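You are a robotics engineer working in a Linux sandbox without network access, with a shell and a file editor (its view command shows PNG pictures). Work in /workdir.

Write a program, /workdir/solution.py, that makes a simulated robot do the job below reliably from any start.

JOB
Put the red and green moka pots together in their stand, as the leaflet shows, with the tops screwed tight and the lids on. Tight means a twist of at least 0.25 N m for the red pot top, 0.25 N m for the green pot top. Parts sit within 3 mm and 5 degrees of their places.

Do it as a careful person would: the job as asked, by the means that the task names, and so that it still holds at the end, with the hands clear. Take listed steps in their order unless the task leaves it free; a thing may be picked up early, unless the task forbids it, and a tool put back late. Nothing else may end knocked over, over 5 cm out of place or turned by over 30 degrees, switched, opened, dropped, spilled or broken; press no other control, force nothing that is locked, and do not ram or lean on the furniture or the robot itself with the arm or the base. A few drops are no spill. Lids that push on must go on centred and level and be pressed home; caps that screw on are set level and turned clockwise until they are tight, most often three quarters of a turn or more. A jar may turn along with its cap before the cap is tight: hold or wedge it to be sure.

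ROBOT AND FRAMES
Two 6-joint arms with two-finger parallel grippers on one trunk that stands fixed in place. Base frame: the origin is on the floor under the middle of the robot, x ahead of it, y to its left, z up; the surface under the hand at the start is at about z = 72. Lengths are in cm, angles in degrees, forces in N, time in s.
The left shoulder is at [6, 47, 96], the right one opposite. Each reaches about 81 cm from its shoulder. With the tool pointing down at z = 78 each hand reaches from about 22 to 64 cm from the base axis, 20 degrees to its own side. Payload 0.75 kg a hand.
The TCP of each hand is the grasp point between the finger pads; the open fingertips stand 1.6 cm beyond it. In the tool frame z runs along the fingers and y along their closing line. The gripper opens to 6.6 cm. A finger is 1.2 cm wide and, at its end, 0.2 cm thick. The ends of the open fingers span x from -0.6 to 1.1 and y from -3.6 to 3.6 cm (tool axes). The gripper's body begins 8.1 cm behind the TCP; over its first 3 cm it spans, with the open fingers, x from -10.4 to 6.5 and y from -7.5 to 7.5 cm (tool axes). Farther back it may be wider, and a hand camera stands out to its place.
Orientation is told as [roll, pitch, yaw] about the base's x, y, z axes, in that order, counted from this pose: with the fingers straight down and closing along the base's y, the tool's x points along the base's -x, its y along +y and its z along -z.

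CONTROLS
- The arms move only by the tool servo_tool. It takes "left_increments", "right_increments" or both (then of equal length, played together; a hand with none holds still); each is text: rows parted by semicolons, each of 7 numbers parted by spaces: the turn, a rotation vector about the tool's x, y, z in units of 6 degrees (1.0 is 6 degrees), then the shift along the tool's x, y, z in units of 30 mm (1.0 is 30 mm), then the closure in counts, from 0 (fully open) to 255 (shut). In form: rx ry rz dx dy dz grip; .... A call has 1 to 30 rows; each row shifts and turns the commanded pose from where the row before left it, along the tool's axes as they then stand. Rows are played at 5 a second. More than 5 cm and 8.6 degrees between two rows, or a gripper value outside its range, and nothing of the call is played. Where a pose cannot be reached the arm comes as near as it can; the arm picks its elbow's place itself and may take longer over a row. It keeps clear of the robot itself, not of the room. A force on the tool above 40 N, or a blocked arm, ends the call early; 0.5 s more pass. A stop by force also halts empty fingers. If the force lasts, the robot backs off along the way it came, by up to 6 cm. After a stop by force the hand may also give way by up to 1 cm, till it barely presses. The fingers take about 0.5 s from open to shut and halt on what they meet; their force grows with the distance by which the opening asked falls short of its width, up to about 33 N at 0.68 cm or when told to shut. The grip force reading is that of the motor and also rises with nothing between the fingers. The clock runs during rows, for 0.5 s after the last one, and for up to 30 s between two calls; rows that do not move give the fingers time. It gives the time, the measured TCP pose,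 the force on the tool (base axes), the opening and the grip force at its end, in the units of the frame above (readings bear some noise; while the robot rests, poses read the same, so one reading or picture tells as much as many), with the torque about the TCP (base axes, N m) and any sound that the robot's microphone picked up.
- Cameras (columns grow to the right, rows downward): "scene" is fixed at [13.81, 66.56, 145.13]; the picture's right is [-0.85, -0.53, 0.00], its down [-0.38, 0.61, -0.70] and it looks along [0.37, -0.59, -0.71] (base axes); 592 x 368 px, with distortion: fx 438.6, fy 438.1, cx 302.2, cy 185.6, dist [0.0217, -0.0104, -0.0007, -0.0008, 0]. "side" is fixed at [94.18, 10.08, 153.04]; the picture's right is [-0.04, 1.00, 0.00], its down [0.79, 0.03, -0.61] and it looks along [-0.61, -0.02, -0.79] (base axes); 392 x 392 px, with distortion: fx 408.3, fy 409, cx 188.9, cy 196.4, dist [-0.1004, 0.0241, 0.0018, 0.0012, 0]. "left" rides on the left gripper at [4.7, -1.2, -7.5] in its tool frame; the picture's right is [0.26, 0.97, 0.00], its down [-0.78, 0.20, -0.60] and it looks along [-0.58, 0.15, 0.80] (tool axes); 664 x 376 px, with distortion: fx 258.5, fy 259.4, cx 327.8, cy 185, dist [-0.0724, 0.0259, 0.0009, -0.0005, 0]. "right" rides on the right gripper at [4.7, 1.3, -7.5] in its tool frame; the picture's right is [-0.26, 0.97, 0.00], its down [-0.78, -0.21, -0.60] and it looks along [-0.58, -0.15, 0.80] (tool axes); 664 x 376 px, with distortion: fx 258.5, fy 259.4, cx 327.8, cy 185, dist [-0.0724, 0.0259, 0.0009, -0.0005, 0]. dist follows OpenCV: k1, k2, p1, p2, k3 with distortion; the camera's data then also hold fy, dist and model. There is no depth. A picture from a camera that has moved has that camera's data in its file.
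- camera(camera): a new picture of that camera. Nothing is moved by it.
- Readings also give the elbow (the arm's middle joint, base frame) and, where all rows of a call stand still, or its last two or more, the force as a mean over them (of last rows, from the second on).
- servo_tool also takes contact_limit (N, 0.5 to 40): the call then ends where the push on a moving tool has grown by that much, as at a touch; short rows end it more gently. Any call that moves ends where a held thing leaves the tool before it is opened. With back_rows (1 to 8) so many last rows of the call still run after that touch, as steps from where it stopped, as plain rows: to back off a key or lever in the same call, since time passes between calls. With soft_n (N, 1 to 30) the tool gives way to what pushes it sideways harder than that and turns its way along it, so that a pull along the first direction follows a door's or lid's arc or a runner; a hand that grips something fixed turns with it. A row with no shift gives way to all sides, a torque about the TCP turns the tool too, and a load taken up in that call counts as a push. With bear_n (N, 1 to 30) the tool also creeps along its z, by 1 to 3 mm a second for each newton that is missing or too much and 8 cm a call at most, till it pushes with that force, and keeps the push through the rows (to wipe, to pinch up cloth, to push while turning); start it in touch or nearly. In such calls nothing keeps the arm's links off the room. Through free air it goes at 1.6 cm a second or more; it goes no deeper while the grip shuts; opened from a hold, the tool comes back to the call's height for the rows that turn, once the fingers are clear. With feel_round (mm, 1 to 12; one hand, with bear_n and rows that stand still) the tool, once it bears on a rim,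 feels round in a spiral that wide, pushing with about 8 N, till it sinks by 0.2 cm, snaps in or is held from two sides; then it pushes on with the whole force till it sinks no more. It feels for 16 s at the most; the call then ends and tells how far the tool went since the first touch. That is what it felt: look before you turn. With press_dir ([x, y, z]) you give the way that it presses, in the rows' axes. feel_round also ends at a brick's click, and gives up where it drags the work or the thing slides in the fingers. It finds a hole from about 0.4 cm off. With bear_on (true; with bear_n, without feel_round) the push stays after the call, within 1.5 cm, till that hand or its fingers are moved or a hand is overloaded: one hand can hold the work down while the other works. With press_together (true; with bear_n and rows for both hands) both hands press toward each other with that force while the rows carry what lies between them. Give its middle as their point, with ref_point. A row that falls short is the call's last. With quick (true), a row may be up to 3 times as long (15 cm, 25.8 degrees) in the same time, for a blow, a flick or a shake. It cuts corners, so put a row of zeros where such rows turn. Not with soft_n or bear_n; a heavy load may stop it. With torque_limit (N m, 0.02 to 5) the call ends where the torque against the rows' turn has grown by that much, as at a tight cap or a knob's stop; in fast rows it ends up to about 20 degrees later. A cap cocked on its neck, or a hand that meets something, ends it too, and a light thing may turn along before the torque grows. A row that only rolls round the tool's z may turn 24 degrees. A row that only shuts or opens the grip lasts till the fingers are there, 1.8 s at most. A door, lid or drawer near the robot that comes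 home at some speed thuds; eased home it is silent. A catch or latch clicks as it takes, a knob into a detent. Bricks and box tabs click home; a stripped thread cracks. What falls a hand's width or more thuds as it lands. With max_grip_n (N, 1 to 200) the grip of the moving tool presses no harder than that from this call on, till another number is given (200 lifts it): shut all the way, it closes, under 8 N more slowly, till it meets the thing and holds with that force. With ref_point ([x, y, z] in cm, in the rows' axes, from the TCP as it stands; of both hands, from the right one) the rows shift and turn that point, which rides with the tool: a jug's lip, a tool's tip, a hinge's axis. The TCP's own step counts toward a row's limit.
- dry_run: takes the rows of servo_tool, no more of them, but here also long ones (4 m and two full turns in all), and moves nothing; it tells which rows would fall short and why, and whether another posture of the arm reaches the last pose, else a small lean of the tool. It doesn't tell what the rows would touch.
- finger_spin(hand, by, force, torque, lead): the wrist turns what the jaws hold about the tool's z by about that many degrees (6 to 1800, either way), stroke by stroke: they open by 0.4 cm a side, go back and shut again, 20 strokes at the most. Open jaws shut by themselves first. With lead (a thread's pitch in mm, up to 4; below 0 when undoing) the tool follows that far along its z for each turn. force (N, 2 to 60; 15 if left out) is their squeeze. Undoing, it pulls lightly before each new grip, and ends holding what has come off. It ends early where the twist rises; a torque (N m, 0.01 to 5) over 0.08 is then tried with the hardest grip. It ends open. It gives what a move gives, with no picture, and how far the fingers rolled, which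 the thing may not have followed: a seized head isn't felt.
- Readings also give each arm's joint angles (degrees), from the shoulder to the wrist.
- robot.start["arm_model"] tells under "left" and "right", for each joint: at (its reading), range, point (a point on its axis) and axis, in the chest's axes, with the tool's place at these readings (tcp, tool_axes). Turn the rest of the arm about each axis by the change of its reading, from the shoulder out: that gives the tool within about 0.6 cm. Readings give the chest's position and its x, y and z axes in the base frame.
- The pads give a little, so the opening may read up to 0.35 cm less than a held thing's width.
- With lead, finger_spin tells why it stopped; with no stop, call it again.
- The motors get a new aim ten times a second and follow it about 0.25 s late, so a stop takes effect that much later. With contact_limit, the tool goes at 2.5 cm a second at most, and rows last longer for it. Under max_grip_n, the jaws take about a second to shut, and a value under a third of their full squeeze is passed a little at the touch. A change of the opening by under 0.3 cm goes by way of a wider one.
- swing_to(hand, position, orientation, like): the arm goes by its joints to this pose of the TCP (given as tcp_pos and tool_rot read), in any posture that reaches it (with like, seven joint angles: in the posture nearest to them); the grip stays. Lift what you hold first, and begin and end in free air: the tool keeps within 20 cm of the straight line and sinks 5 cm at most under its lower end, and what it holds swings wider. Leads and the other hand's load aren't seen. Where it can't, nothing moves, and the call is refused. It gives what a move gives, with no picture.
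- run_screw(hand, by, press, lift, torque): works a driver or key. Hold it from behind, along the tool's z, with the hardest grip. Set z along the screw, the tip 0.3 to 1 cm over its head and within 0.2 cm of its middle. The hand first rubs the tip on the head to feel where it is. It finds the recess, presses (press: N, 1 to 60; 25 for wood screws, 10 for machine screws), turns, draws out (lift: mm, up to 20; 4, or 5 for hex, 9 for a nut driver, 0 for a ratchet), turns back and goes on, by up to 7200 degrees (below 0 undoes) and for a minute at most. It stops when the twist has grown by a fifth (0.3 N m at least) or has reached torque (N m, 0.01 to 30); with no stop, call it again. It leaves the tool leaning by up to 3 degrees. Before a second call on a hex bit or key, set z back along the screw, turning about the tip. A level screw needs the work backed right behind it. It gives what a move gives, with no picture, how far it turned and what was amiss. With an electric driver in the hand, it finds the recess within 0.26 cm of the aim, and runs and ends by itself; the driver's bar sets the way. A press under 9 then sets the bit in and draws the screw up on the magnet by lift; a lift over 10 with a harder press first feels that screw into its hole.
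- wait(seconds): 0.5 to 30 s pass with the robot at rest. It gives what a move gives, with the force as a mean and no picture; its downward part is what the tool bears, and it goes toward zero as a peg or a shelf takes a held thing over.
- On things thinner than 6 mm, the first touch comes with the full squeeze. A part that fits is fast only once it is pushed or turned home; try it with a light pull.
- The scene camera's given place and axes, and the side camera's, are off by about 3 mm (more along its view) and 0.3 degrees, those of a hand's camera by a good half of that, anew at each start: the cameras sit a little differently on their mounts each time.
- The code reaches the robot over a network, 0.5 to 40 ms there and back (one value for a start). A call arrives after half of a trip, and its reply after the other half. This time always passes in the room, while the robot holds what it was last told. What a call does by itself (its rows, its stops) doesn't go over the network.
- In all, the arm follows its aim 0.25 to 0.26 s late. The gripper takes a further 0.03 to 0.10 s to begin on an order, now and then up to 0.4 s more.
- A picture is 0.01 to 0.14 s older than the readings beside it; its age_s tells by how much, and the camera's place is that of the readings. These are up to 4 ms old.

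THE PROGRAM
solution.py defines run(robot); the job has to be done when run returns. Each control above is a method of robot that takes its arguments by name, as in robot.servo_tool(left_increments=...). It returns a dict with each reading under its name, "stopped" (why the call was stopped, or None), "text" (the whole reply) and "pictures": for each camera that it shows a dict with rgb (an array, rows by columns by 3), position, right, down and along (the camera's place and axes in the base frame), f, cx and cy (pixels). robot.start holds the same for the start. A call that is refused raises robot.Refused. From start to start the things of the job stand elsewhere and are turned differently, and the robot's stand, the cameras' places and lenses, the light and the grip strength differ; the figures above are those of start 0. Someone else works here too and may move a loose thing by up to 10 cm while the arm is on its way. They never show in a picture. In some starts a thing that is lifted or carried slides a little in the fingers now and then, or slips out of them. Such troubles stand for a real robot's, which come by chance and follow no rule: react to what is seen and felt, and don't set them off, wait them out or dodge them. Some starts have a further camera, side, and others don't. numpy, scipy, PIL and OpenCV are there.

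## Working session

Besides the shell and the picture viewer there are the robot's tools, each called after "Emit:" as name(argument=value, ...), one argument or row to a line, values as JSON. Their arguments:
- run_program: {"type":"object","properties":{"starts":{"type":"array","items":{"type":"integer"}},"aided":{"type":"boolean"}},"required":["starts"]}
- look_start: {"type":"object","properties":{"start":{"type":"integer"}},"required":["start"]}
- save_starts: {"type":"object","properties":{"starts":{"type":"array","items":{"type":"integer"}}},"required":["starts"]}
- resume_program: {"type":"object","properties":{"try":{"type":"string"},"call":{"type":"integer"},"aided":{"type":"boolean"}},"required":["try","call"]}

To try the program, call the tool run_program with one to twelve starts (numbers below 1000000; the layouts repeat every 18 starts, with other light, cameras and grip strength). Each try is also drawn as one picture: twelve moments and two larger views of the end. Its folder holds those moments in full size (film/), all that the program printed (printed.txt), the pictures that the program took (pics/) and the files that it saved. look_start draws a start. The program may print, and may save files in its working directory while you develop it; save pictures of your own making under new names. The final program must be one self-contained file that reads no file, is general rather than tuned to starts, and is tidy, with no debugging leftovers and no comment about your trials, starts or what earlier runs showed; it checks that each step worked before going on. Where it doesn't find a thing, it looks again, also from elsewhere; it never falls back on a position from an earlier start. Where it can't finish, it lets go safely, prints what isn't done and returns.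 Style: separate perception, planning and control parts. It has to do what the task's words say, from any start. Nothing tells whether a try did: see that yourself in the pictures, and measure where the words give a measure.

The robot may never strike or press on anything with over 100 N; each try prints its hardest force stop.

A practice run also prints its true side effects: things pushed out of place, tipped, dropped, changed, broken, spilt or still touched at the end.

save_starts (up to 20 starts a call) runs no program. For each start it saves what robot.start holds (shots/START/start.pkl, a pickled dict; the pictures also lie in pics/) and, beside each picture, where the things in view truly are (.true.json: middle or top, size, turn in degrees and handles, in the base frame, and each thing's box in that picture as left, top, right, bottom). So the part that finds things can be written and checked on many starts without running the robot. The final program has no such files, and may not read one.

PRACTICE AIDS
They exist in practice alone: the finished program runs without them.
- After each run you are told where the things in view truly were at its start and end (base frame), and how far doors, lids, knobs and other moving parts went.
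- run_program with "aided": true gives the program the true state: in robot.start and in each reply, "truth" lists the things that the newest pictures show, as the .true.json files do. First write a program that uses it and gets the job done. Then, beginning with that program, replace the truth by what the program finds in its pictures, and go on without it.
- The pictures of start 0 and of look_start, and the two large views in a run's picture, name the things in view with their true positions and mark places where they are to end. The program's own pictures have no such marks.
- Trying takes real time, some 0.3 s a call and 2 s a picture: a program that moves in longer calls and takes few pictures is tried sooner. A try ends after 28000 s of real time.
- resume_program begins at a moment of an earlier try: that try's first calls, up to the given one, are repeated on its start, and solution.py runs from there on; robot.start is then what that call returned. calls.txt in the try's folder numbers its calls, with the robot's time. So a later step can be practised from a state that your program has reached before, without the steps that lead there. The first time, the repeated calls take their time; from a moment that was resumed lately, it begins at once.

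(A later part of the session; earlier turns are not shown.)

```bash
cd /workdir; cat src/y_job.py
```

```text
# ======================================================================================
# Control: the job
# ======================================================================================

MOST_STEPS, MOST_SETBACKS, MOST_STROKES = 90, 6, 9  # in the whole job, in one step and on one top
DROP_HEIGHT = 0.8  # a funnel is let go this far over its seat, where the fingers still clear the boiler
RUNNING_STROKES = 3  # more than the whole thread takes
RUNNING_PRESS, TIGHTENING_PRESS = 11.0, 20.0  # N on a top; they keep the boiler from turning along
WEDGES = {0: 8.0, 7: 4.0, 11: 3.0}  # at these steps of the tightening, N more against the pocket's wall
SEATED_TWIST, TIGHT_TWIST, MOST_TWIST = 0.12, 0.42, 0.62  # N m, with the wrist's friction in the last two


class Setback(Exception):
    """A step didn't work. `lost` is the thing that has to be looked for, if there is one."""

    def __init__(self, text, lost=None):
        super().__init__(text)
        self.lost = lost


class Impasse(Exception):
    """The job can't be finished."""


class Job:
    def __init__(self, robot):
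        self.readings = dict(robot.start)
        self.arms = {side: Arm(robot, self.readings, side) for side in ("left", "right")}
        self.arm = self.arms["right"]  # the one that is out over the board
        self.bench = self.planner = self.hold = self.stand_home = None
        self.drags, self.tight, self.aimed, self.inspected = 0, set(), set(), False

    # ---------------------------------------------------------------------------- moving

    def hand_and_load(self):
        """Points round the hand and what it holds, in the tool frame, and the things that it holds."""
        points = hand_points(self.arm.opening)
        if self.hold is None:
            return points, []
        return np.vstack([points, self.hold.grasp.to_world(hull_points(self.hold.part.shape))]), [self.hold.part]

    def check_move(self, stopped):
        hold, opening = self.hold, self.arm.opening
        if hold and abs(opening - hold.opening) > 0.45:
            hold.part.pose, hold.opening = self.arm.pose @ hold.grasp, opening
            if opening < 0.15:
                self.hold = None
                self.arm.aim_opening(1.5)
            raise Setback(f"the {hold.part} slipped in the fingers", hold.part)
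        if stopped:
            raise Setback(f"the {self.arm.side} arm was stopped: {stopped}")

    def travel(self, goal):
        arm = self.arm
        if self.planner is None:
            poses = arm.chain.line(arm.pose, goal, 4.0)
        else:
            poses = self.planner.route(arm.side, arm.pose, goal, *self.hand_and_load())
        self.check_move(arm.follow(poses, rest=1))

    def park(self):
        self.travel(parking_pose(self.arm.chain))

    def use(self, side):
        if side != self.arm.side:
            self.park()
            self.arm = self.arms[side]
        return self.arm

    def look_from(self, pose):
        if self.planner is not None:
            pose = self.arm.chain.drawn_in(self.planner.raised(pose, *self.hand_and_load()), 1.0)
        self.travel(pose)
        return self.arm.look()

    def look_past_load(self, pose=None):
        view = self.arm.look() if pose is None else self.look_from(pose)
        if self.hold:
            view.hide((view.tool @ self.hold.grasp).to_world(hull_points(self.hold.part.shape)))
        return view

    # --------------------------------------------------------------------------- finding

    def look_over_board(self, middle):
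        sides = [self.arm.side] + [side for side in self.arms if side != self.arm.side and not self.hold]
        return [self.look_past_load(pose) for side in sides for pose in survey_poses(self.use(side).chain, middle)]

    def first_survey(self):
        """Calibrates the arms and finds the board, the stand and the parts."""
        glimpse = glimpse_board([self.arms[name].view(picture) if name in self.arms else View(picture)
                                 for name, picture in self.readings["pictures"].items()])
        middle = np.array([45.0, 0.0, BOARD_HEIGHT]) if glimpse is None else glimpse.point
        calibrations = {side: arm.calibration for side, arm in self.arms.items()}
        self.use("left")
        views = []
        for shift in SURVEY_SHIFTS:
            views += self.look_over_board(middle + shift)
            information = calibrate(views, calibrations)
            board = find_board(views)
            stand = board and find_stand(views, board.pose)
            if stand is None:
                continue
            board.pose.point[2], middle = stand.pose.point[2], board.pose.point
            parts = find_parts(views, board.pose, list(SHAPES.values()))
            if len(parts) == len(SHAPES):
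                refine(views, calibrations, information, [stand, *parts.values()])
                board.pose.point[2] = stand.pose.point[2]
                self.bench, self.stand_home = Bench(board, stand, parts), stand.pose.point
                self.planner = Planner({side: arm.chain for side, arm in self.arms.items()}, self.bench)
                return
        raise Impasse("not all the things were found")

    def locate(self, thing, views, near=None):
        """Updates the place of a thing from the views. Tells whether it showed in them."""
        bench, board = self.bench, self.bench.board.pose
        if thing is bench.stand:
            uppermost = [bench.base(size) for size in SIZES]
            found = find_loaded_stand(views, board, thing.pose, uppermost) if bench.placed else find_stand(views, board)
            if found:
                bench.move_stand(upright(at_height(found.pose.point, bench.floor), found.pose.yaw))
            return found is not None
        others = [part for part in bench.parts.values() if part is not thing]
        found = find_parts(views, board, [thing.shape], others, RESTING_HEIGHTS, near).get(thing.shape)
        seated = replace(thing, pose=upright(bench.seat(thing.shape), thing.pose.yaw))
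        if not found and norm((thing.pose.point - seated.pose.point)[:2]) < 3.0 and shows(views, board, seated):
            found = seated
        if found:
            thing.pose = found.pose
        return found is not None

    def search(self, thing):
        """Looks for a thing that isn't where it was: nearby first, then all over the board."""
        point = at_height(thing.pose.point, self.bench.floor)
        poses = search_poses(self.arm.chain, point, self.look_past_load())
        if self.locate(thing, [self.look_past_load(pose) for pose in poses], point):
            return
        for shift in SURVEY_SHIFTS[:2]:
            if self.locate(thing, self.look_over_board(self.bench.board.pose.point + shift)):
                return
        raise Impasse(f"the {thing} can't be found")

    def measure_stand(self, view):
        """Updates the stand's place. Tells whether it showed there, or None if it is hardly in view."""
        stand = self.bench.stand
        for shape in self.bench.placed:
            view.hide(self.bench.parts[shape].pose.to_world(hull_points(shape)))
        if view.sees(stand.pose.to_world(stand.outline.points)).mean() < 0.12:
            return None
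        pose = measure(view, stand)
        if pose is not None:
            stand.pose = upright(at_height(pose.point, self.bench.floor), pose.yaw)
        return pose is not None

    def check_stand(self, view):
        if self.measure_stand(view) is False:
            raise Setback("the stand isn't where it was", self.bench.stand)

    def measure_base(self, view, size):
        """Updates the place of the thing that the next part of a pot goes onto. Tells whether it showed."""
        base = self.bench.base(size)
        if base is self.bench.stand:
            return bool(self.measure_stand(view))
        pose = measure(view, base)
        if pose is not None:
            self.bench.align_stack(size, replace(base, pose=pose).middle)
        return pose is not None

    def measure_hold(self, view):
        """Updates how the part sits in the hand, and leaves it out of the view. Tells whether it showed."""
        part = self.hold.part
        part.pose = view.tool @ self.hold.grasp
        pose = measure(view, part, span=0.6, rise=0.3, tilt=0.03)
        if pose is not None:
            part.pose, self.hold.grasp = pose, view.tool.inverse @ pose
        view.hide(part.pose.to_world(hull_points(part.shape)))
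        return pose is not None

    # ------------------------------------------------------------------ picking and placing

    def close_on(self, goal, depth, width, squeeze, thing):
        """Lowers the open fingers `depth` deep beside a thing, to `goal`, and grips it."""
        arm = self.arm
        room = np.clip((arm.opening - width) / 4, 0.1, 0.2)
        self.check_move(arm.move(goal.shifted(UP * (depth + 0.9)), 0.7, fine=True))
        arm.settle(goal, FINGERTIP, within=0.7 * room)
        if arm.sink(goal, FINGERTIP, within=room, step=0.4) > 0.35:
            arm.rise(depth)
            raise Setback(f"the fingers met something on their way to the {thing}")
        arm.set_opening(0.0, squeeze)
        if abs(arm.opening - width) > 0.45:
            self.open_and_rise(depth)
            raise Setback(f"the fingers missed the {thing}", thing)

    def open_and_rise(self, depth):
        self.hold = None
        self.arm.relax()
        self.arm.set_opening(open_width(self.arm.opening + 0.1))
        self.arm.rise(depth + 0.3, FINGERTIP)

    def pick(self, part):
        """Takes a part, unless it turns out to sit in its place."""
        shape, move = part.shape, self.planner.move(part)
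        if move is None:
            raise Impasse(f"no hand can bring the {part} to its place")
        arm = self.use(move.side)
        arm.aim_opening(open_width(shape.held_width))
        self.travel(hand_pose(shape, part.pose.point + UP * look_height(shape), move.pick_yaw, move.lean))
        pose = measure(arm.look(), part, tilt=0.02)
        if pose is None:
            raise Setback(f"the {part} isn't where it was", part)
        part.pose = pose
        if self.bench.settle(part):
            return
        foot = pose.to_world([0, 0, shape.held_height]) - UP * shape.held_height
        self.close_on(hand_pose(shape, foot, move.pick_yaw, move.lean), shape.overlap, shape.held_width,
                      shape.squeeze, part)
        self.hold = Hold(part, move, arm.pose.inverse @ pose, arm.opening, arm.look())
        self.measure_hold(self.hold.view)
        self.check_move(arm.rise(HOLDER_HEIGHT + 0.2 if shape.kind == "funnel" else 0.7, self.hold.grasp.point))

    def put(self):
        yaw = self.planner.seating_yaw(self.hold)
        if yaw is None:
            self.put_aside()
        else:
            self.put_in_place(yaw)

    def lower(self, foot, yaw, entry, depth):
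        """Lowers the held part toward `foot` and `depth` beyond. Returns how high over it it ends."""
        hold, shape = self.hold, self.hold.part.shape
        goal = hold.hand_pose(foot, yaw)
        fitting = hold.grasp.to_world([0, 0, shape.height if shape.kind == "funnel" else 0.0])
        self.travel(goal.shifted(UP * (entry + 1.1)))
        self.arm.settle(goal, fitting)
        gap = self.arm.sink(goal.shifted(-UP * depth), fitting) - depth
        self.check_move(None)
        hold.part.pose = self.arm.pose @ hold.grasp
        return gap

    def let_go(self):
        """Lets go of the held part and measures where it then lies."""
        part, arm = self.hold.part, self.arm
        self.open_and_rise(part.shape.overlap)
        self.check_move(arm.move(arm.pose.shifted(UP * 2.5), 1.0, fine=True, rest=1))
        pose = measure(arm.look(), part, rise=0.3, tilt=0.05)
        if pose is None:
            raise Setback(f"the {part} didn't stay where it was put", part)
        part.pose = pose

    def put_aside(self):
        """Sets the held part down on a free spot of the board."""
        hold = self.hold
        place = self.planner.resting_place(hold)
        if place is None:
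            raise Impasse(f"there is no room to set the {hold.part} down")
        spot, yaw = place
        slide = hold.part.shape.overlap + 0.5  # the most that the part can have slid down
        held = self.measure_hold(self.look_from(hold.hand_pose(spot + UP * (slide + 2.0), yaw)))
        self.lower(spot, yaw, 0.3 if held else slide, 0.6)
        self.let_go()

    def line_up(self, yaw):
        """Measures the held part and the thing that it goes onto, in one picture."""
        hold, bench = self.hold, self.bench
        shape, base = hold.part.shape, bench.base(hold.part.shape.size)
        points, load = self.hand_and_load()
        above = self.planner.raised(hold.hand_pose(bench.seat(shape), yaw), points, load)
        for pose in self.planner.peek_poses(self.arm.side, above, points, hold.view, base, load):
            self.travel(pose)
            view = self.arm.look()
            held = self.measure_hold(view)
            if held and self.measure_base(view, shape.size):
                return
        if held:
            raise Setback(f"the {base} isn't where it was", bench.stand)
        raise Setback(f"the {hold.part} isn't in the hand as it was", hold.part)

    def put_in_place(self, yaw):
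        hold, arm, bench = self.hold, self.arm, self.bench
        part, shape = hold.part, hold.part.shape
        self.line_up(yaw)
        drop = DROP_HEIGHT * (shape.kind == "funnel")
        gap = self.lower(bench.seat(shape) + UP * drop, yaw, shape.entry - drop, 0.0 if drop else 0.6)
        if gap > 0.15 + shape.entry / 2:
            arm.rise(shape.entry, hold.grasp.point)
            raise Setback(f"the {part} didn't go in")
        if drop or gap < -0.45:  # no touch has told that the pot is under it
            self.check_stand(self.look_past_load())
        part.pose = Pose(at_height(part.pose.point, bench.seat(shape)[2]), part.pose.axes)
        if shape.kind == "lid":
            arm.press(8.0)
        self.let_go()
        if not bench.settle(part):
            raise Setback(f"the {part} doesn't sit right")

    def drag_stand(self, shift):
        """Slides the stand by a pinch on the wall of an empty pocket."""
        stand, grip = self.bench.stand, self.planner.stand_grip(shift)
        if grip is None:
            self.drags += 1
            return
        side, goal, width = grip
        local = stand.pose.inverse @ goal
        arm = self.use(side)
        arm.aim_opening(open_width(width))
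        self.check_stand(self.look_from(goal.shifted(UP * 7.0)))
        self.close_on(stand.pose @ local, 0.7, width, 20, stand)
        self.drags += 1
        start = arm.pose
        for share in (0.5, 1.0):
            if arm.move(start.shifted(shift * share), 0.5, fine=True):
                break
        self.bench.move_stand(stand.pose.shifted(at_height(arm.pose.point - start.point, 0.0)))
        self.open_and_rise(0.7)
        self.check_stand(self.look_from(arm.pose.shifted(UP * 6.0)))

    # -------------------------------------------------------------------------- screwing

    def look_at_top(self, top):
        """Measures where a top sits on its boiler, and where its handle points."""
        shape, arm = top.shape, self.use(self.planner.screwing_side(top.pose.point)[0])
        arm.aim_opening(OPEN_WIDTH)
        view = self.look_from(self.planner.screwing_grip(arm.side, top).shifted(UP * shape.height))
        pose = measure(view, top, rise=0.3, tilt=0.02)
        if pose is None:
            raise Setback(f"the {top} isn't where it was", top)
        middle = replace(top, pose=pose).middle
        top.pose = upright(at_height(middle, pose.point[2]), handle_yaw([view], shape, middle - UP * shape.height))
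        self.bench.align_stack(shape.size, middle)

    def run_down(self):
        """Turns the gripped top as far as the wrist allows. Tells whether it began to resist."""
        self.arm.press(RUNNING_PRESS)
        return bool(self.arm.roll(self.arm.roll_room, torque_limit=SEATED_TWIST))

    def tighten(self):
        """Turns the gripped top on, with its boiler wedged in the pocket. Tells whether it came tight."""
        arm, twists = self.arm, []
        arm.press(TIGHTENING_PRESS)
        sideways = level(arm.chain.heading(arm.pose.point) + np.pi / 2)
        for step in range(min(16, int(arm.roll_room / rad(7)))):
            if step in WEDGES and arm.bear(WEDGES[step] * sideways, below=7.0):
                return False
            if not arm.still_presses() or arm.roll(rad(7), rest=3) or not arm.still_presses():
                return False
            twists.append(arm.twist)
            if sum(twists[-3:]) > 3 * TIGHT_TWIST or min(twists[-2:]) > MOST_TWIST:
                return True
        return False

    def screw(self, top):
        """Screws a top tight, stroke by stroke, and then turns the pot so that its handle points the right way."""
        shape, depth = top.shape, top.shape.height - COLLAR_HEIGHT
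        for stroke in range(MOST_STROKES):
            self.look_at_top(top)
            if shape in self.tight and not self.planner.handle_turn(top):
                self.aimed.add(shape)
                return
            arm = self.arm
            self.close_on(self.planner.screwing_grip(arm.side, top), depth - 0.4, shape.held_width - 0.25, 200, top)
            grasp = arm.pose.inverse @ top.pose
            if shape not in self.tight and (stroke >= RUNNING_STROKES or self.run_down()):
                if arm.roll_room > rad(70) and self.tighten():
                    self.tight.add(shape)
            if shape in self.tight:
                arm.relax()
                arm.roll(min(self.planner.handle_turn(replace(top, pose=arm.pose @ grasp)), arm.roll_room))
            top.pose = upright(top.pose.point, (arm.pose @ grasp).yaw)
            self.open_and_rise(depth)
        raise Impasse(f"the {top} doesn't come tight")

    # ----------------------------------------------------------------------- the whole job

    def step(self):
        """Does the next thing that has to be done. Returns False when nothing is left."""
        bench = self.bench
        tops = [bench.parts[shape] for shape in bench.placed - self.aimed if shape.kind == "top"]
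        if self.hold:
            self.put()
        elif tops:
            self.screw(tops[0])
        elif not bench.placed and self.drags < 2 and (shift := self.planner.stand_shift(self.stand_home)).any():
            self.drag_stand(shift)
        elif bench.loose():
            self.pick(bench.loose()[0])
        elif not self.inspected:
            self.inspected = True
            for size in SIZES:
                bench.doubt(size)
        else:
            return False
        return True

    def recover(self, setback, count):
        """Gets ready to try again after the `count`th setback in a step."""
        if self.hold and setback.lost is self.hold.part:
            self.put_aside()
        elif setback.lost:
            self.search(self.bench.stand if setback.lost.shape in self.bench.placed else setback.lost)
        if self.hold and count % 2 == 0:
            self.bench.doubt(self.hold.part.shape.size)

    def work(self):
        self.first_survey()
        counts, pending = collections.Counter(), None
        for _ in range(MOST_STEPS):
            try:
                if pending:
                    self.recover(*pending)
                    pending = None
                if not self.step():
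                    return
            except Setback as setback:
                print(f"Setback: {setback}")
                progress = len(self.bench.placed) + len(self.aimed)
                counts[progress] += 1
                pending = setback, counts[progress]
                if counts[progress] > MOST_SETBACKS:
                    raise Impasse(str(setback)) from setback
        raise Impasse("the job makes no progress")

    def free_hand(self):
        if self.hold:
            self.put_aside()

    def left_undone(self):
        """What isn't done yet, in words."""
        placed = self.bench.placed if self.bench else set()
        return ([f"the {shape} isn't in its place" for shape in SHAPES.values() if shape not in placed]
                + [f"the {shape} isn't tight" for shape in placed - self.tight if shape.kind == "top"])


def run(robot):
    job = Job(robot)
    for task in (job.work, job.free_hand, job.park):
        try:
            task()
        except (Impasse, Setback, robot.Refused) as error:
            print(f"Stopped: {error}")
    undone = job.left_undone()
    print("Not done: " + "; ".join(undone) if undone else "Both pots are put together.")
```

```bash
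cd /workdir; cat src/x_arm.py; cat src/a2_things.py
```

```text
# ======================================================================================
# Control: one arm
# ======================================================================================

ROW_SHIFT, ROW_TURN = 3.0, rad(6.0)
SHOULDER = 1
SINKING_LEAD = rad(0.45)       # what the shoulder's command must be ahead for it to sink
RISING_LEAD = rad(-0.036)      # the same for rising, for each cm of reach
COMPLIANCE = rad(1 / np.array([300, 250, 450, 100, 200, np.inf]))  # of each joint, for each N cm
FREE_PUSH, TOUCH_PUSH = 4.0, 7.2  # N that a sinking hand reads in free air, and when it has met something


class Arm:
    """Moves one hand in the calibrated frame and takes its pictures."""

    def __init__(self, robot, readings, side):
        self.robot, self.readings, self.side = robot, readings, side
        chest = Pose(np.array(readings["chest position"]), nearest_rotation(np.array(readings["chest axes"]).T))
        self.chain = Chain(readings["arm_model"][side], chest)
        self.calibration = Calibration(self.chain)
        self.closure = 0
        self.forget_command()

    def read(self, name):
        return self.readings[f"{self.side}_{name}"]

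    @property
    def read_pose(self):
        axes = Rotation.from_euler("xyz", self.read("tool_rot"), degrees=True).as_matrix() @ TOOL_DOWN
        return Pose(np.array(self.read("tcp_pos")), axes)

    @property
    def joints(self):
        """The joints' readings, refined by the finer reading of the tool's pose."""
        joints = rad(np.array(self.read("joint angles"))[MOVING_JOINTS])
        pose, jacobian, _ = self.chain.state(joints)
        weight = np.r_[[rad(0.03) / 0.01] * 3, [1.0] * 3]
        rows = np.vstack([jacobian * weight[:, None], np.eye(6)])
        wanted = np.r_[pose.error_to(self.read_pose) * weight, np.zeros(6)]
        return joints + np.linalg.lstsq(rows, wanted, rcond=None)[0]

    @property
    def pose(self):
        return self.calibration.tool(self.joints)

    @property
    def opening(self):
        return self.read("grip_width")

    @property
    def push(self):
        """The upward force on the tool, with the joints' friction in it."""
        return self.read("contact_force")[2]

    @property
    def steady_push(self):
        """The push on a hand at rest, less the friction that then shows along the stretched arm."""
        return np.dot(self.read("contact_force"), UP - 0.28 * level(self.chain.heading(self.pose.point)))

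    @property
    def twist(self):
        """The torque against a clockwise roll, with the joints' friction in it."""
        return self.read("moment")[2]

    def look(self):
        return self.view(self.robot.camera(camera=self.side)["pictures"][self.side])

    def view(self, picture):
        view = HandView(picture, self.side, self.joints, self.read_pose, self.opening)
        self.calibration.place(view)
        return view

    def play(self, commands, **options):
        """Plays a list of joint commands, a row or more each. Returns why it stopped, if it did."""
        rows, last = [], self.chain.pose(self.command)
        for joints in commands:
            pose = self.chain.pose(joints)
            shift, spin = pose.point - last.point, turn_of(last.axes.T @ pose.axes)
            count = max(1, math.ceil(norm(shift) / 4.5), math.ceil(deg(norm(spin)) / 8.0))
            for i in range(count):
                local = shift @ last.axes @ turn(spin * i / count)
                numbers = np.r_[spin / ROW_TURN, local / ROW_SHIFT] / count
                rows.append(" ".join(f"{n:.5f}" for n in numbers))
            last = pose
        stopped = self.send(rows, **options)
        if not stopped:
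            self.command = commands[-1]
        return stopped

    def send(self, rows, **options):
        for first in range(0, len(rows), 30):
            increments = "; ".join(f"{row} {self.closure}" for row in rows[first:first + 30])
            reply = self.robot.servo_tool(**{f"{self.side}_increments": increments}, **options)
            self.readings.update(reply)
            if reply["stopped"]:
                self.forget_command()
                return reply["stopped"]
        return None

    def forget_command(self):
        self.command, self.command_known = self.joints, False

    def shoulder_lead(self, joints, sinking):
        wrist = self.chain.wrist(self.chain.pose(joints))
        return SINKING_LEAD if sinking else RISING_LEAD * norm((wrist - self.chain.shoulder)[:2])

    def follow(self, poses, fine=False, rest=0, **options):
        """Goes through the poses, with the shoulder's friction made up for.

        With `fine`, the trim that the other joints have been given stays.
        """
        offsets, last = self.calibration.offsets, self.joints
        trim, commands = self.command - last, []
        for pose in poses:
            joints = self.chain.solve(pose, last + offsets) - offsets
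            change = joints[SHOULDER] - last[SHOULDER]
            if abs(change) > rad(0.1):
                lead = self.shoulder_lead(joints, change > 0)
                if abs(lead - trim[SHOULDER]) > rad(0.6) or not fine:
                    trim[SHOULDER] = lead
                    if not commands:
                        commands.append(last + trim)
            if not fine:
                trim[np.arange(6) != SHOULDER] *= 0.5
            commands.append(joints + trim)
            last = joints
        before = self.joints
        stopped = self.play(commands + commands[-1:] * rest, **options)
        travel = (self.joints - before)[SHOULDER]
        if not (stopped or self.command_known) and abs(travel) > rad(1.0):
            self.command, self.command_known = self.joints, True
            self.command[SHOULDER] += trim[SHOULDER]
        return stopped

    def move(self, pose, step=3.0, **options):
        """Goes straight to `pose`, `step` cm a row, rolling the way that the wrist's range allows."""
        return self.follow(self.chain.line(self.pose, pose, step), **options)

    def error(self, goal, tip):
        """How far the point `tip` of the tool frame, and the tool's axes, are from `goal`."""
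        pose = self.pose
        return np.r_[goal.to_world(tip) - pose.to_world(tip), pose.error_to(goal)[3:]]

    def nudge(self, error, tip, sink=0.0, gain=0.6):
        """One small step against the error, sideways and in angle, and `sink` cm down."""
        pose, jacobian, _ = self.chain.state(self.joints + self.calibration.offsets)
        jacobian[:3] += np.cross(jacobian[3:].T, pose.axes @ tip).T
        step = np.linalg.solve(jacobian, [0, 0, -sink, 0, 0, 0])
        weight = 1 / np.r_[0.04, 0.04, 0.4, rad([0.6, 0.6, 0.6])]
        rows = np.vstack([jacobian * weight[:, None], np.diag(1 / rad([1.0, 0.01, 1.0, 1.0, 1.0, 1.0]))])
        wanted = np.r_[error * [1, 1, 0, 1, 1, 1] * weight, np.zeros(6)]
        return self.play([self.command + step + gain * np.linalg.lstsq(rows, wanted, rcond=None)[0]])

    def settle(self, goal, tip=(0, 0, 0), within=0.06, angle=rad(0.8), tries=10):
        """Brings the point `tip` of the tool frame over or under where `goal` has it."""
        for attempt in range(tries + 1):
            error = self.error(goal, tip)
            if norm(error[:2]) < within and norm(error[3:]) < angle:
                return True
            if attempt == tries or self.nudge(error, tip):
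                return False

    def sink(self, goal, tip=(0, 0, 0), within=0.1, step=0.25):
        """Sinks to `goal` in small steps, keeping in line, unless it meets something first.

        Returns the height that is left.
        """
        waited = 0
        for count in range(80):
            error = self.error(goal, tip)
            if -error[2] < 0.08 or (count and self.push > TOUCH_PUSH):
                break
            waited = waited + 1 if norm(error[:2]) > within and waited < 3 else 0
            if self.nudge(error, tip, 0.0 if waited else min(step, max(-error[2] * 0.7, 0.1))):
                break
        return -self.error(goal, tip)[2]

    def rise(self, height, tip=(0, 0, 0), step=0.5):
        """Rises in small steps, keeping in line."""
        goal, command = self.pose.shifted(UP * height), self.command.copy()
        command[SHOULDER] = self.joints[SHOULDER] + 0.8 * self.shoulder_lead(self.joints, False)
        stopped = self.play([command])
        for _ in range(30):
            error = self.error(goal, tip)
            if stopped or error[2] < 0.1:
                break
            stopped = self.nudge(error, tip, -step)
        return stopped

    def bear(self, force, below=0.0):
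        """Adds about this force to what the hand bears on a point so far below its TCP."""
        jacobian = self.chain.state(self.joints)[1]
        return self.play([self.command + COMPLIANCE * (np.r_[force, np.cross(force, UP * below)] @ jacobian)])

    def press(self, force):
        """Presses straight down with about this force, until the hand is relaxed or stopped."""
        for _ in range(8):
            missing = min(force + FREE_PUSH - self.steady_push, 9.0)
            if missing < 1.5 or self.bear(-0.75 * missing * UP):
                return

    def still_presses(self):
        """Whether a press has lasted. An overload between two calls ends it and resets the command."""
        if self.steady_push < TOUCH_PUSH:
            self.forget_command()
        return self.steady_push >= TOUCH_PUSH

    def relax(self):
        """Stops pressing on whatever the hand touches."""
        if self.steady_push > 18.0:
            self.play([self.command + (self.joints - self.command) / 4])
            self.still_presses()
        return self.play([self.joints])

    @property
    def roll_room(self):
        """How far the hand can still roll clockwise."""
        return self.chain.roll(self.pose) + ROLL_RANGE

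    def roll(self, angle, rest=0, **options):
        """Rolls the hand clockwise."""
        steps = np.linspace(0, angle, math.ceil(angle / rad(7.9)) + 1)[1:]
        commands = [self.command - [0, 0, 0, 0, 0, step] for step in steps]
        return self.play(commands + commands[-1:] * rest, **options) if commands else None

    def aim_opening(self, width):
        """Sets the opening that the fingers take with the next move."""
        self.closure = int(np.clip(round(255 * (1 - width / OPEN_WIDTH)), 0, 255))

    def set_opening(self, width, force=200):
        self.aim_opening(width)
        return self.play([self.command], max_grip_n=force)


# ======================================================================================
# The things of the job
# ======================================================================================

SIZES = ("large", "small")  # the red pot and the green pot
KINDS = ("boiler", "funnel", "gasket", "plate", "top", "lid")  # in the leaflet's order


@dataclass(frozen=True)
class Shape:
    """A round part. Heights count from its foot."""
    kind: str
    size: str
    radius: float
    height: float
    rings: tuple        # radius and height of the edges that show from above
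    seat: float         # height of its foot over the board when it has been set in its place
    entry: float        # how far over its seat it meets the part under it
    held_width: float
    held_height: float  # where the pads touch it
    tip_height: float   # of the fingertips when they hold it
    squeeze: float      # N

    def __str__(self):
        return f"{self.size} {self.kind}"

    @property
    def overlap(self):
        """How far the fingers reach down beside it."""
        return self.height - self.tip_height


def pot_shapes(size):
    neck, tall, top = (2.4, 6.2, 7.4) if size == "large" else (2.0, 5.4, 6.4)
    cup, rim = tall - 0.92, tall + 1.5
    return [
        Shape("boiler", size, neck + 0.6, tall, ((neck + 0.02, tall), (neck - 0.22, tall)),
              1.5, 0.9, 2 * neck + 1.1, tall - 2.2, tall - 2.8, 20),
        Shape("funnel", size, neck, cup, ((neck + 0.035, cup), (neck - 0.36, cup)),
              2.5, 3.0, 2 * neck - 0.15, cup - 0.05, cup - 0.55, 15),
        Shape("gasket", size, neck + 0.25, 0.8, ((neck + 0.27, 0.78), (neck - 0.44, 0.55)),
              rim - 0.3, 0.4, 2 * neck + 0.45, 0.5, 0.18, 18),
        Shape("plate", size, neck - 0.15, 1.2, ((neck - 0.15, 0.15),),
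              rim + 0.3, 0.3, 1.1, 0.85, 0.4, 18),
        Shape("top", size, neck + 0.7, top, ((neck + 0.71, top), (neck + 0.47, top), (0.42, top - 1.2)),
              rim - 0.85, 1.4, 2 * neck + 1.3, top - 0.3, top - 2.4, 30),
        Shape("lid", size, neck + 0.7, 3.1, ((neck + 0.7, 0.8), (0.57, 3.1)),
              rim + top - 2.0, 0.7, 1.5, 2.6, 1.8, 20)]


SHAPES = {(shape.kind, size): shape for size in SIZES for shape in pot_shapes(size)}
HANDLE_LENGTH = 3.2  # beyond a top's rim
COLLAR_HEIGHT = 2.0  # of the wider foot of a top, on which the fingertips can press

STAND_SIZE, POCKET_FLOOR = (21.0, 8.4, 2.4), 1.5
POCKETS = {"large": (-6.0, 3.07), "small": (6.0, 2.67)}  # place along the stand, radius

BOARD_SIZE = (54.0, 33.0)
HOLDERS = ((5.0, -11.5, 0.0), (-5.0, -11.5, 0.0))  # on the board, for the funnels
RAILS = ((14.0, -11.5, 0.0), (-14.0, -11.5, 0.0))  # on the board, for the filter plates
HOLDER_RADIUS, HOLDER_HEIGHT, RAIL_HEIGHT = 1.5, 1.6, 0.7
```

```bash
cd /workdir; cat src/p_plan.py
```

```text
# ======================================================================================
# Planning: what is where, and how the hands get there
# ======================================================================================

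OPEN_WIDTH, TIP_DEPTH = 6.6, 1.6
FINGERTIP = np.array([0.0, 0.0, TIP_DEPTH])
PAD = np.array([(x, 0.0, z) for x in np.linspace(-0.6, 0.7, 9) for z in np.linspace(-2.0, TIP_DEPTH, 25)])
LINE_OF_SIGHT = np.array([-0.35, 0.0, 0.94])  # the part of the picture that the fingers leave free
CAMERA_PLACE = np.array([4.7, 0.0, -7.5])
BODY_EDGE = np.array([-10.4, 0.0, -8.1])  # the lowest point of the gripper's body when it leans
EASY_REACH = 56.5  # from the shoulder, for a hand that points straight down

# Aim ahead of the board's middle and toward the arm's own side; the hand's height; then in
# degrees its yaw from the arm's heading, its lean and its sideways tilt.
SURVEY = [(0, 16, 24, 0, -28, 0), (6, 16, 20, 55, -10, 12), (-4, 16, 24, 115, -15, 0),
          (-8, 4, 21, 60, -15, -15), (0, 0, 26, 0, -20, -10), (0, -14, 25, 0, -5, 0),
          (10, -4, 19, 15, 12, 15), (-6, 0, 20, -45, -5, 15), (-4, 14, 25, -120, -10, 10),
          (4, 16, 22, -60, -15, -15), (14, 16, 19, 0, 15, -12)]
SURVEY_SHIFTS = np.array([(0.0, 0.0, 0.0), (-4.0, 5.0, -1.0), (3.0, -5.0, 2.0)])  # for looking again

# The lean in degrees that counts as one unit of trouble, and the trouble of setting a part down on the way.
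EASY_LEAN = {"boiler": 12, "funnel": 14, "gasket": 11, "plate": 14, "top": 12, "lid": 16}
RELAY_COST = {"boiler": 4, "funnel": 12, "gasket": 3, "plate": 4, "top": 4, "lid": 3}


def cost_of(option):
    return option[0]


def hand_points(opening):
    """Points on the outside of the fingers, the gripper's body and its camera, in the tool frame."""
    depths = (-6.0, -3.7, TIP_DEPTH)
    points = []
    for z in np.linspace(-6.0, TIP_DEPTH, 11):
        front, back, thick = (np.interp(z, depths, v) for v in ((-3.5, -2.9, -0.6), (1.9, 1.9, 0.9), (4, 2.6, 0.3)))
        points += [(x, sign * (opening / 2 + y), z) for x in np.linspace(front, back, 4)
                   for y in (0, thick) for sign in (1, -1)]
    points += [(x, y, -8.1) for x in np.linspace(-10.4, 6.5, 10) for y in np.linspace(-7.5, 7.5, 9)]
    points += [(x, y, -6.8) for x in (3.0, 5.0, 7.0) for y in np.linspace(-3.5, 3.5, 5)]
    return np.array(points)


def hull_points(shape):
    """Points round a part, in its own frame."""
    points = Outline.rings([(shape.radius, 0.0), (shape.radius, shape.rings[0][1]), (0.8, shape.height)], 0.8).points
    if shape.kind == "top":
        points = np.vstack([points, [(shape.radius + HANDLE_LENGTH, 0, z) for z in (2.0, shape.height)]])
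    return points


def open_width(width):
    """How wide the fingers open beside a thing of this width."""
    return min(OPEN_WIDTH, width + 1.5)


def look_height(shape):
    """How far over its grip on a part the hand stops to look at it."""
    return max(3.5, shape.overlap + 2.0)


def hand_pose(shape, foot, yaw, lean):
    """Where the hand is when it holds the part that stands upright at `foot`."""
    axes = hand_axes(yaw, lean)
    pad = PAD @ axes.T
    height = shape.tip_height - pad[:, 2].min()
    touching = np.abs(pad[:, 2] + height - shape.held_height) < 0.2
    return Pose(foot + at_height(-pad[touching].mean(0), height), axes)


class Obstacles:
    """Upright cylinders, each as x, y, radius and the height of its top."""

    def __init__(self, cylinders):
        self.cylinders = np.array(cylinders, float).reshape(-1, 4)

    def clearance(self, points):
        x, y, radius, top = self.cylinders[self.cylinders[:, 3] > points[:, 2].min() - 4].T
        gaps = np.maximum(np.hypot(points[:, :1] - x, points[:, 1:2] - y) - radius, points[:, 2:] - top)
        return gaps.min(initial=4.0)

    def headroom(self, points, aside):
        """How far the points are above whatever is under them or within `aside`."""
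        x, y, radius, top = self.cylinders.T
        near = np.hypot(points[:, :1] - x, points[:, 1:2] - y) < radius + aside
        return (points[:, 2:] - top)[near].min(initial=np.inf)


class Bench:
    """What is known about the things."""

    def __init__(self, board, stand, parts):
        self.board, self.stand, self.parts, self.placed = board, stand, parts, set()
        self.floor = board.pose.point[2]

    def stack(self, size):
        """The parts of a pot that are in their places, from the bottom up."""
        return [self.parts[SHAPES[kind, size]] for kind in KINDS if SHAPES[kind, size] in self.placed]

    def loose(self):
        """The parts that aren't in their places yet, in the leaflet's order."""
        return [self.parts[SHAPES[kind, size]] for kind in KINDS for size in SIZES
                if SHAPES[kind, size] not in self.placed]

    def is_due(self, part):
        """Whether a part is the next one of its pot."""
        return KINDS.index(part.shape.kind) == len(self.stack(part.shape.size))

    def doubt(self, size):
        """Has the uppermost part of a pot looked at again. A top stays: it has caught on its boiler."""
        self.placed -= {part.shape for part in self.stack(size)[-1:] if part.shape.kind != "top"}

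    def base(self, size):
        """The thing that the next part of a pot goes onto."""
        return ([self.stand] + self.stack(size))[-1]

    def pocket(self, size):
        return self.stand.pose.to_world([POCKETS[size][0], 0, 0])

    def axis(self, size):
        return self.base(size).pose.point if self.stack(size) else self.pocket(size)

    def seat(self, shape):
        return at_height(self.axis(shape.size), self.floor + shape.seat)

    def align_stack(self, size, point):
        for part in self.stack(size):
            part.pose = upright(at_height(point, part.pose.point[2]), part.pose.yaw)

    def settle(self, part):
        """Counts a part as placed if it sits right on its seat. Tells whether it does."""
        shape, seat = part.shape, self.seat(part.shape)
        if norm((part.middle - seat)[:2]) > 0.35 or abs(part.pose.point[2] - seat[2]) > 0.35 or part.pose.tilt > rad(4.5):
            return False
        middle, part.pose = part.middle, upright(seat, part.pose.yaw)
        self.placed.add(shape)
        self.align_stack(shape.size, middle)
        return True

    def move_stand(self, pose):
        for shape in self.placed:
            self.parts[shape].pose = pose @ self.stand.pose.inverse @ self.parts[shape].pose
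        self.stand.pose = pose

    def obstacles(self, without=()):
        cylinders = []

        def add(pose, places, radius, height):
            cylinders.extend((x, y, radius, z + height) for x, y, z in pose.to_world(np.array(places, float)))

        add(self.board.pose, HOLDERS, HOLDER_RADIUS, HOLDER_HEIGHT)
        add(self.board.pose, [np.add(rail, (0, y, 0)) for rail in RAILS for y in (-2, 0, 2)], 1.4, RAIL_HEIGHT)
        if self.stand not in without:
            add(self.stand.pose, [(x, y, 0) for x in np.linspace(-9.3, 9.3, 11) for y in (-3, 0, 3)], 1.45, STAND_SIZE[2])
        for shape, part in self.parts.items():
            if part not in without:
                add(part.pose, [(0, 0, 0)], shape.radius, shape.height)
                if shape.kind == "top":
                    add(part.pose, [(shape.radius + x, 0, 0) for x in (0.7, 1.7, 2.7)], 0.7, shape.height - 0.4)
        return Obstacles(cylinders)

    def free_spots(self, part):
        """Places on the board where a part can be set down."""
        obstacles = self.obstacles([part])
        room = part.shape.radius + (HANDLE_LENGTH + 0.7 if part.shape.kind == "top" else 1.5)
        x, y, radius, _ = obstacles.cylinders.T
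        spots = self.board.pose.to_world([(x, y, 0.0) for x in range(-22, 23, 2) for y in range(-12, 13, 2)])
        return [spot for spot in spots if (np.hypot(spot[0] - x, spot[1] - y) - radius).min() > room]


@dataclass
class Move:
    """How one hand takes a part and sets it down."""
    cost: float
    side: str
    lean: float
    pick_yaw: float
    place_yaw: float
    spot: np.ndarray = None  # where it is set down on the way, if it can't go straight to its seat


@dataclass
class Hold:
    """A part in a hand."""
    part: Thing
    move: Move
    grasp: Pose     # of the part, in the tool frame
    opening: float  # of the fingers
    view: View      # shows what the hand and the part hide from the camera

    def hand_pose(self, foot, yaw):
        """Where the hand is, with this yaw, when the part stands upright at `foot`."""
        return upright(foot, yaw - hand_yaw(self.grasp.axes.T)) @ self.grasp.inverse


class Planner:
    def __init__(self, chains, bench):
        self.chains, self.bench = chains, bench

    def best_yaw(self, side, shape, foot, lean, obstacles, handle=None):
        """The cost and the yaw of the best way to have the hand at a part that stands at `foot`."""
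        chain, points, best = self.chains[side], hand_points(open_width(shape.held_width)), (np.inf, 0.0)
        for offset in sorted(range(-140, 141, 10), key=abs):
            yaw = chain.heading(foot) + rad(offset)
            cost = (offset / 90) ** 2 * (1 + (lean / rad(15)) ** 2)
            if handle is not None:
                askew = abs(wrap(2 * (yaw - handle))) / 2
                cost += (askew / rad(35)) ** 2 if askew < rad(45) else np.inf
            if cost >= best[0]:
                continue
            pose = hand_pose(shape, foot, yaw, lean)
            slack = min(chain.slack(pose), chain.slack(pose.shifted(UP * 10)) + 0.5)
            if slack > 1.3 and pose.to_world(BODY_EDGE)[2] > self.bench.floor + 1.0:
                clearance = obstacles.clearance(pose.to_world(points))
                if clearance > 0.2:
                    cost += 0.6 * max(0.0, 3.0 - slack) ** 2 + 3.0 * max(0.0, 1.3 - clearance) ** 2
                    best = min(best, (cost, yaw))
        return best

    def direct_move(self, part, start, end):
        """The best move of a part from the pose `start` to the point `end` by one hand."""
        shape, bench = part.shape, self.bench
        obstacles = bench.obstacles([part, *bench.stack(shape.size)])
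        handle = start.yaw if shape.kind == "top" and start is part.pose else None
        best = Move(np.inf, "", 0.0, 0.0, 0.0)
        for lean in range(0, 46, 3):
            for side in self.chains:
                cost = (lean / EASY_LEAN[shape.kind]) ** 2
                if cost < best.cost:
                    pick, pick_yaw = self.best_yaw(side, shape, start.point, rad(lean), obstacles, handle)
                    place, place_yaw = self.best_yaw(side, shape, end, rad(lean), obstacles)
                    if cost + pick + place < best.cost:
                        best = Move(cost + pick + place, side, rad(lean), pick_yaw, place_yaw)
        return best

    def lean_cost(self, shape, start, end):
        """A quick guess at the cost of a direct move, from the distances alone."""
        distance = min(max(norm((point - chain.shoulder)[:2]) for point in (start, end))
                       for chain in self.chains.values())
        return (deg(math.asin(np.clip((distance - EASY_REACH) / 20, 0, 1))) / EASY_LEAN[shape.kind]) ** 2

    def move(self, part):
        """The next move that brings a part toward its seat, or None."""
        shape, seat = part.shape, self.bench.seat(part.shape)
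        best, extra = self.direct_move(part, part.pose, seat), RELAY_COST[shape.kind]
        if best.cost > extra:
            spots = sorted(self.bench.free_spots(part), key=lambda spot: self.lean_cost(shape, part.pose.point, spot)
                           + self.lean_cost(shape, spot, seat))
            for spot in spots[:12]:
                first = self.direct_move(part, part.pose, spot)
                cost = extra + first.cost + self.direct_move(part, upright(spot), seat).cost
                if cost < best.cost:
                    best = replace(first, cost=cost, spot=spot)
        return best if np.isfinite(best.cost) else None

    def holding_yaw(self, hold, foot):
        """The hand's yaw for setting the held part down at `foot`, or None if it can't."""
        obstacles = self.bench.obstacles([hold.part, *self.bench.stack(hold.part.shape.size)])
        cost, yaw = self.best_yaw(hold.move.side, hold.part.shape, foot, hold.move.lean, obstacles)
        return yaw if np.isfinite(cost) else None

    def seating_yaw(self, hold):
        """The hand's yaw for setting the held part in its place, or None if it has to go elsewhere first."""
        if hold.move.spot is None and self.bench.is_due(hold.part):
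            return self.holding_yaw(hold, self.bench.seat(hold.part.shape))
        return None

    def resting_place(self, hold):
        """A spot on the board for the held part and the hand's yaw there, or None."""
        wanted = hold.part.pose.point if hold.move.spot is None else hold.move.spot
        for spot in sorted(self.bench.free_spots(hold.part), key=lambda spot: norm((spot - wanted)[:2])):
            if (yaw := self.holding_yaw(hold, spot)) is not None:
                return spot, yaw
        return None

    def screwing_side(self, point):
        """The arm whose shoulder is nearest to a point, and how far that is."""
        distance, side = min((norm((point - chain.shoulder)[:2]), side) for side, chain in self.chains.items())
        return side, distance

    def screwing_grip(self, side, top):
        """The grip on a top, clear of its handle, from which the hand can roll farthest."""
        chain = self.chains[side]
        heading = chain.heading(top.pose.point)
        rolls = [wrap(top.pose.yaw + rad(half + askew) - heading) for half in (0, 180) for askew in range(-28, 29, 4)]
        point = top.pose.point + UP * (COLLAR_HEIGHT + 0.4 + TIP_DEPTH)
        return Pose(point, hand_axes(heading + max(roll for roll in rolls if roll < ROLL_RANGE)))

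    def handle_turn(self, top):
        """How far a pot must turn clockwise for its handle to point as in the leaflet."""
        angle = (top.pose.yaw - self.bench.stand.pose.yaw - np.pi) % (2 * np.pi)
        return angle if abs(wrap(angle)) > rad(10) else 0.0

    def stand_shift(self, home):
        """The shift of the empty stand that brings it within easy reach, keeping it near `home`."""
        bench = self.bench
        obstacles = bench.obstacles([bench.stand])
        edge = bench.stand.pose.to_world(Outline.rectangle(*STAND_SIZE[:2], -1.0, 1.0).points)
        room = min(0.8, obstacles.clearance(edge) - 0.1)

        def cost(shift):
            distances = [self.screwing_side(bench.axis(size) + shift)[1] for size in SIZES]
            moves = [min(self.lean_cost(part.shape, part.pose.point, bench.axis(part.shape.size) + shift),
                         RELAY_COST[part.shape.kind] + 1) for part in bench.loose()]
            astray = min(norm(shift), norm((bench.stand.pose.point + shift - home)[:2]))
            return (sum(2 * max(0.0, distance - EASY_REACH) ** 2 for distance in distances) + 0.5 * sum(moves)
                    + 2.0 * shift.any() + 0.2 * norm(shift) + 20 * max(0.0, astray - 4.0))

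        ticks = np.arange(-10, 10.1, 0.5)
        for shift in sorted((np.array([x, y, 0.0]) for x in ticks for y in ticks), key=cost):
            if all(obstacles.clearance(edge + shift * share) >= room for share in np.linspace(0, 1, 8)):
                return shift
        return np.zeros(3)

    def stand_grip(self, shift):
        """The side, pose and width of a pinch on the wall of one of the stand's pockets, or None."""
        stand, obstacles, options = self.bench.stand.pose, self.bench.obstacles([self.bench.stand]), []
        for along, radius in POCKETS.values():
            for outward, extent in (((0, 1, 0), STAND_SIZE[1] / 2), ((0, -1, 0), STAND_SIZE[1] / 2),
                                    ((np.sign(along), 0, 0), STAND_SIZE[0] / 2 - abs(along))):
                wall = stand.to_world(np.multiply(outward, (radius + extent) / 2) + [along, 0, POCKET_FLOOR + 0.25])
                for (side, chain), flip in itertools.product(self.chains.items(), (1, -1)):
                    axes = hand_axes(bearing(stand.axes @ outward) + flip * np.pi / 2)
                    poses = [Pose(wall + UP * TIP_DEPTH + shift * share, axes) for share in (0, 0.5, 1)]
                    clearance = min(obstacles.clearance(pose.to_world(hand_points(3.5))) for pose in poses)
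                    slack = min(chain.slack(pose.shifted(UP * 8)) for pose in poses)
                    if clearance > 0.5 and slack > 1.0 and abs(chain.roll(poses[0])) < rad(150):
                        cost = 0.3 * abs(chain.roll(poses[0])) - min(clearance, 2) - 0.3 * min(slack, 5)
                        options.append((cost, side, poses[0], extent - radius))
        return min(options, key=cost_of)[1:] if options else None

    def safe_height(self, poses, points, without=()):
        """How high the TCP must be in these poses for these points of the tool frame to clear the things."""
        swept = np.vstack([Pose(at_height(pose.point, 0.0), pose.axes).to_world(points) for pose in poses])
        return 2.0 - min(self.bench.obstacles(without).headroom(swept, 1.5), swept[:, 2].min() - self.bench.floor)

    def raised(self, pose, points, without=()):
        return Pose(at_height(pose.point, max(pose.point[2], self.safe_height([pose], points, without))), pose.axes)

    def route(self, side, start, goal, points, without=()):
        """Poses that take these points of the tool frame up, over the things and down to `goal`."""
        chain = self.chains[side]
        way = [start] + chain.line(start, goal, 1.5)
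        height = self.safe_height(way, points, without)
        if norm((goal.point - start.point)[:2]) > 10:  # someone may have put a tall part in the way
            tallest = max([part.shape.height for part in self.bench.loose()], default=0.0)
            height = max(height, self.bench.floor + tallest + 1.5 - min((points @ pose.axes[2]).min() for pose in way))
        up, over = (Pose(at_height(pose.point, max(pose.point[2], height)), pose.axes) for pose in (start, goal))
        near = Pose(at_height(goal.point, min(goal.point[2] + 2.0, over.point[2])), goal.axes)
        legs = ((start, up, 2.0), (up, over, 3.0), (over, near, 2.0), (near, goal, 0.7))
        return [pose for leg in legs for pose in chain.line(*leg)]

    def peek_poses(self, side, goal, points, view, target, without):
        """A pose on either side of `goal` from which the camera sees the target past what the hand holds."""
        chain, edges = self.chains[side], target.pose.to_world(target.outline.points)

        def option(back, aside):
            shift = aside * goal.axes[:, 1] - back * level(hand_yaw(goal.axes))
            pose = chain.drawn_in(self.raised(goal.shifted(shift), points, without), 1.0)
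            seen = view.sees(view.tool.to_world(pose.to_local(edges))).mean()
            return 0.03 * norm(pose.point - goal.point) - seen, pose

        best = [min((option(back, sign * aside) for back in (-3, -1.5, 0, 1.5) for aside in (0, 5, 6.5, 8)), key=cost_of)
                for sign in (1, -1)]
        return [pose for _, pose in sorted(best, key=cost_of)]


def viewpoint(chain, aim, height, yaw, lean, tilt=0.0):
    """A pose from which the camera sees `aim`, drawn in toward the shoulder as far as needed."""
    mirror = np.sign(chain.shoulder[1])
    axes = hand_axes(chain.heading(aim) + mirror * rad(yaw), rad(lean)) @ turn([mirror * rad(tilt), 0, 0])
    sight, camera = axes @ LINE_OF_SIGHT, axes @ CAMERA_PLACE
    return chain.drawn_in(Pose(aim - camera + sight * (height + camera[2]) / sight[2], axes), 2.5)


def survey_poses(chain, middle):
    mirror = np.sign(chain.shoulder[1])
    return [viewpoint(chain, middle + [ahead, mirror * aside, 0], *rest) for ahead, aside, *rest in SURVEY]


def search_poses(chain, middle, view):
    """A few poses from which the camera, hindered as it is in `view`, sees all round a point."""
    area = middle + np.array([(x, y, 0) for x in range(-12, 13, 2) for y in range(-12, 13, 2) if math.hypot(x, y) < 13])
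    aims = [middle] + [middle + 7.0 * level(angle) for angle in rad([0, 90, 180, 270])]
    options = [viewpoint(chain, aim, 20.0, yaw, lean)
               for aim in aims for yaw in range(-120, 121, 40) for lean in (-20, -5, 10)]
    rays = [pose.to_world(CAMERA_PLACE) - area for pose in options]
    merits = np.array([view.sees(view.tool.to_world(pose.to_local(area))) * (ray[:, 2] / norm(ray, axis=1)) ** 3
                       for pose, ray in zip(options, rays)])
    wanted, poses = np.ones(len(area)), []
    for _ in range(4):
        best = np.argmax(merits @ wanted)
        wanted, merits[best] = wanted * (1 - 0.8 * merits[best]), 0.0
        poses.append(options[best])
    return sorted(poses, key=chain.roll)


def parking_pose(chain):
    return Pose(chain.shoulder + [24.0, 0.0, 4.0], hand_axes(0.0))
```

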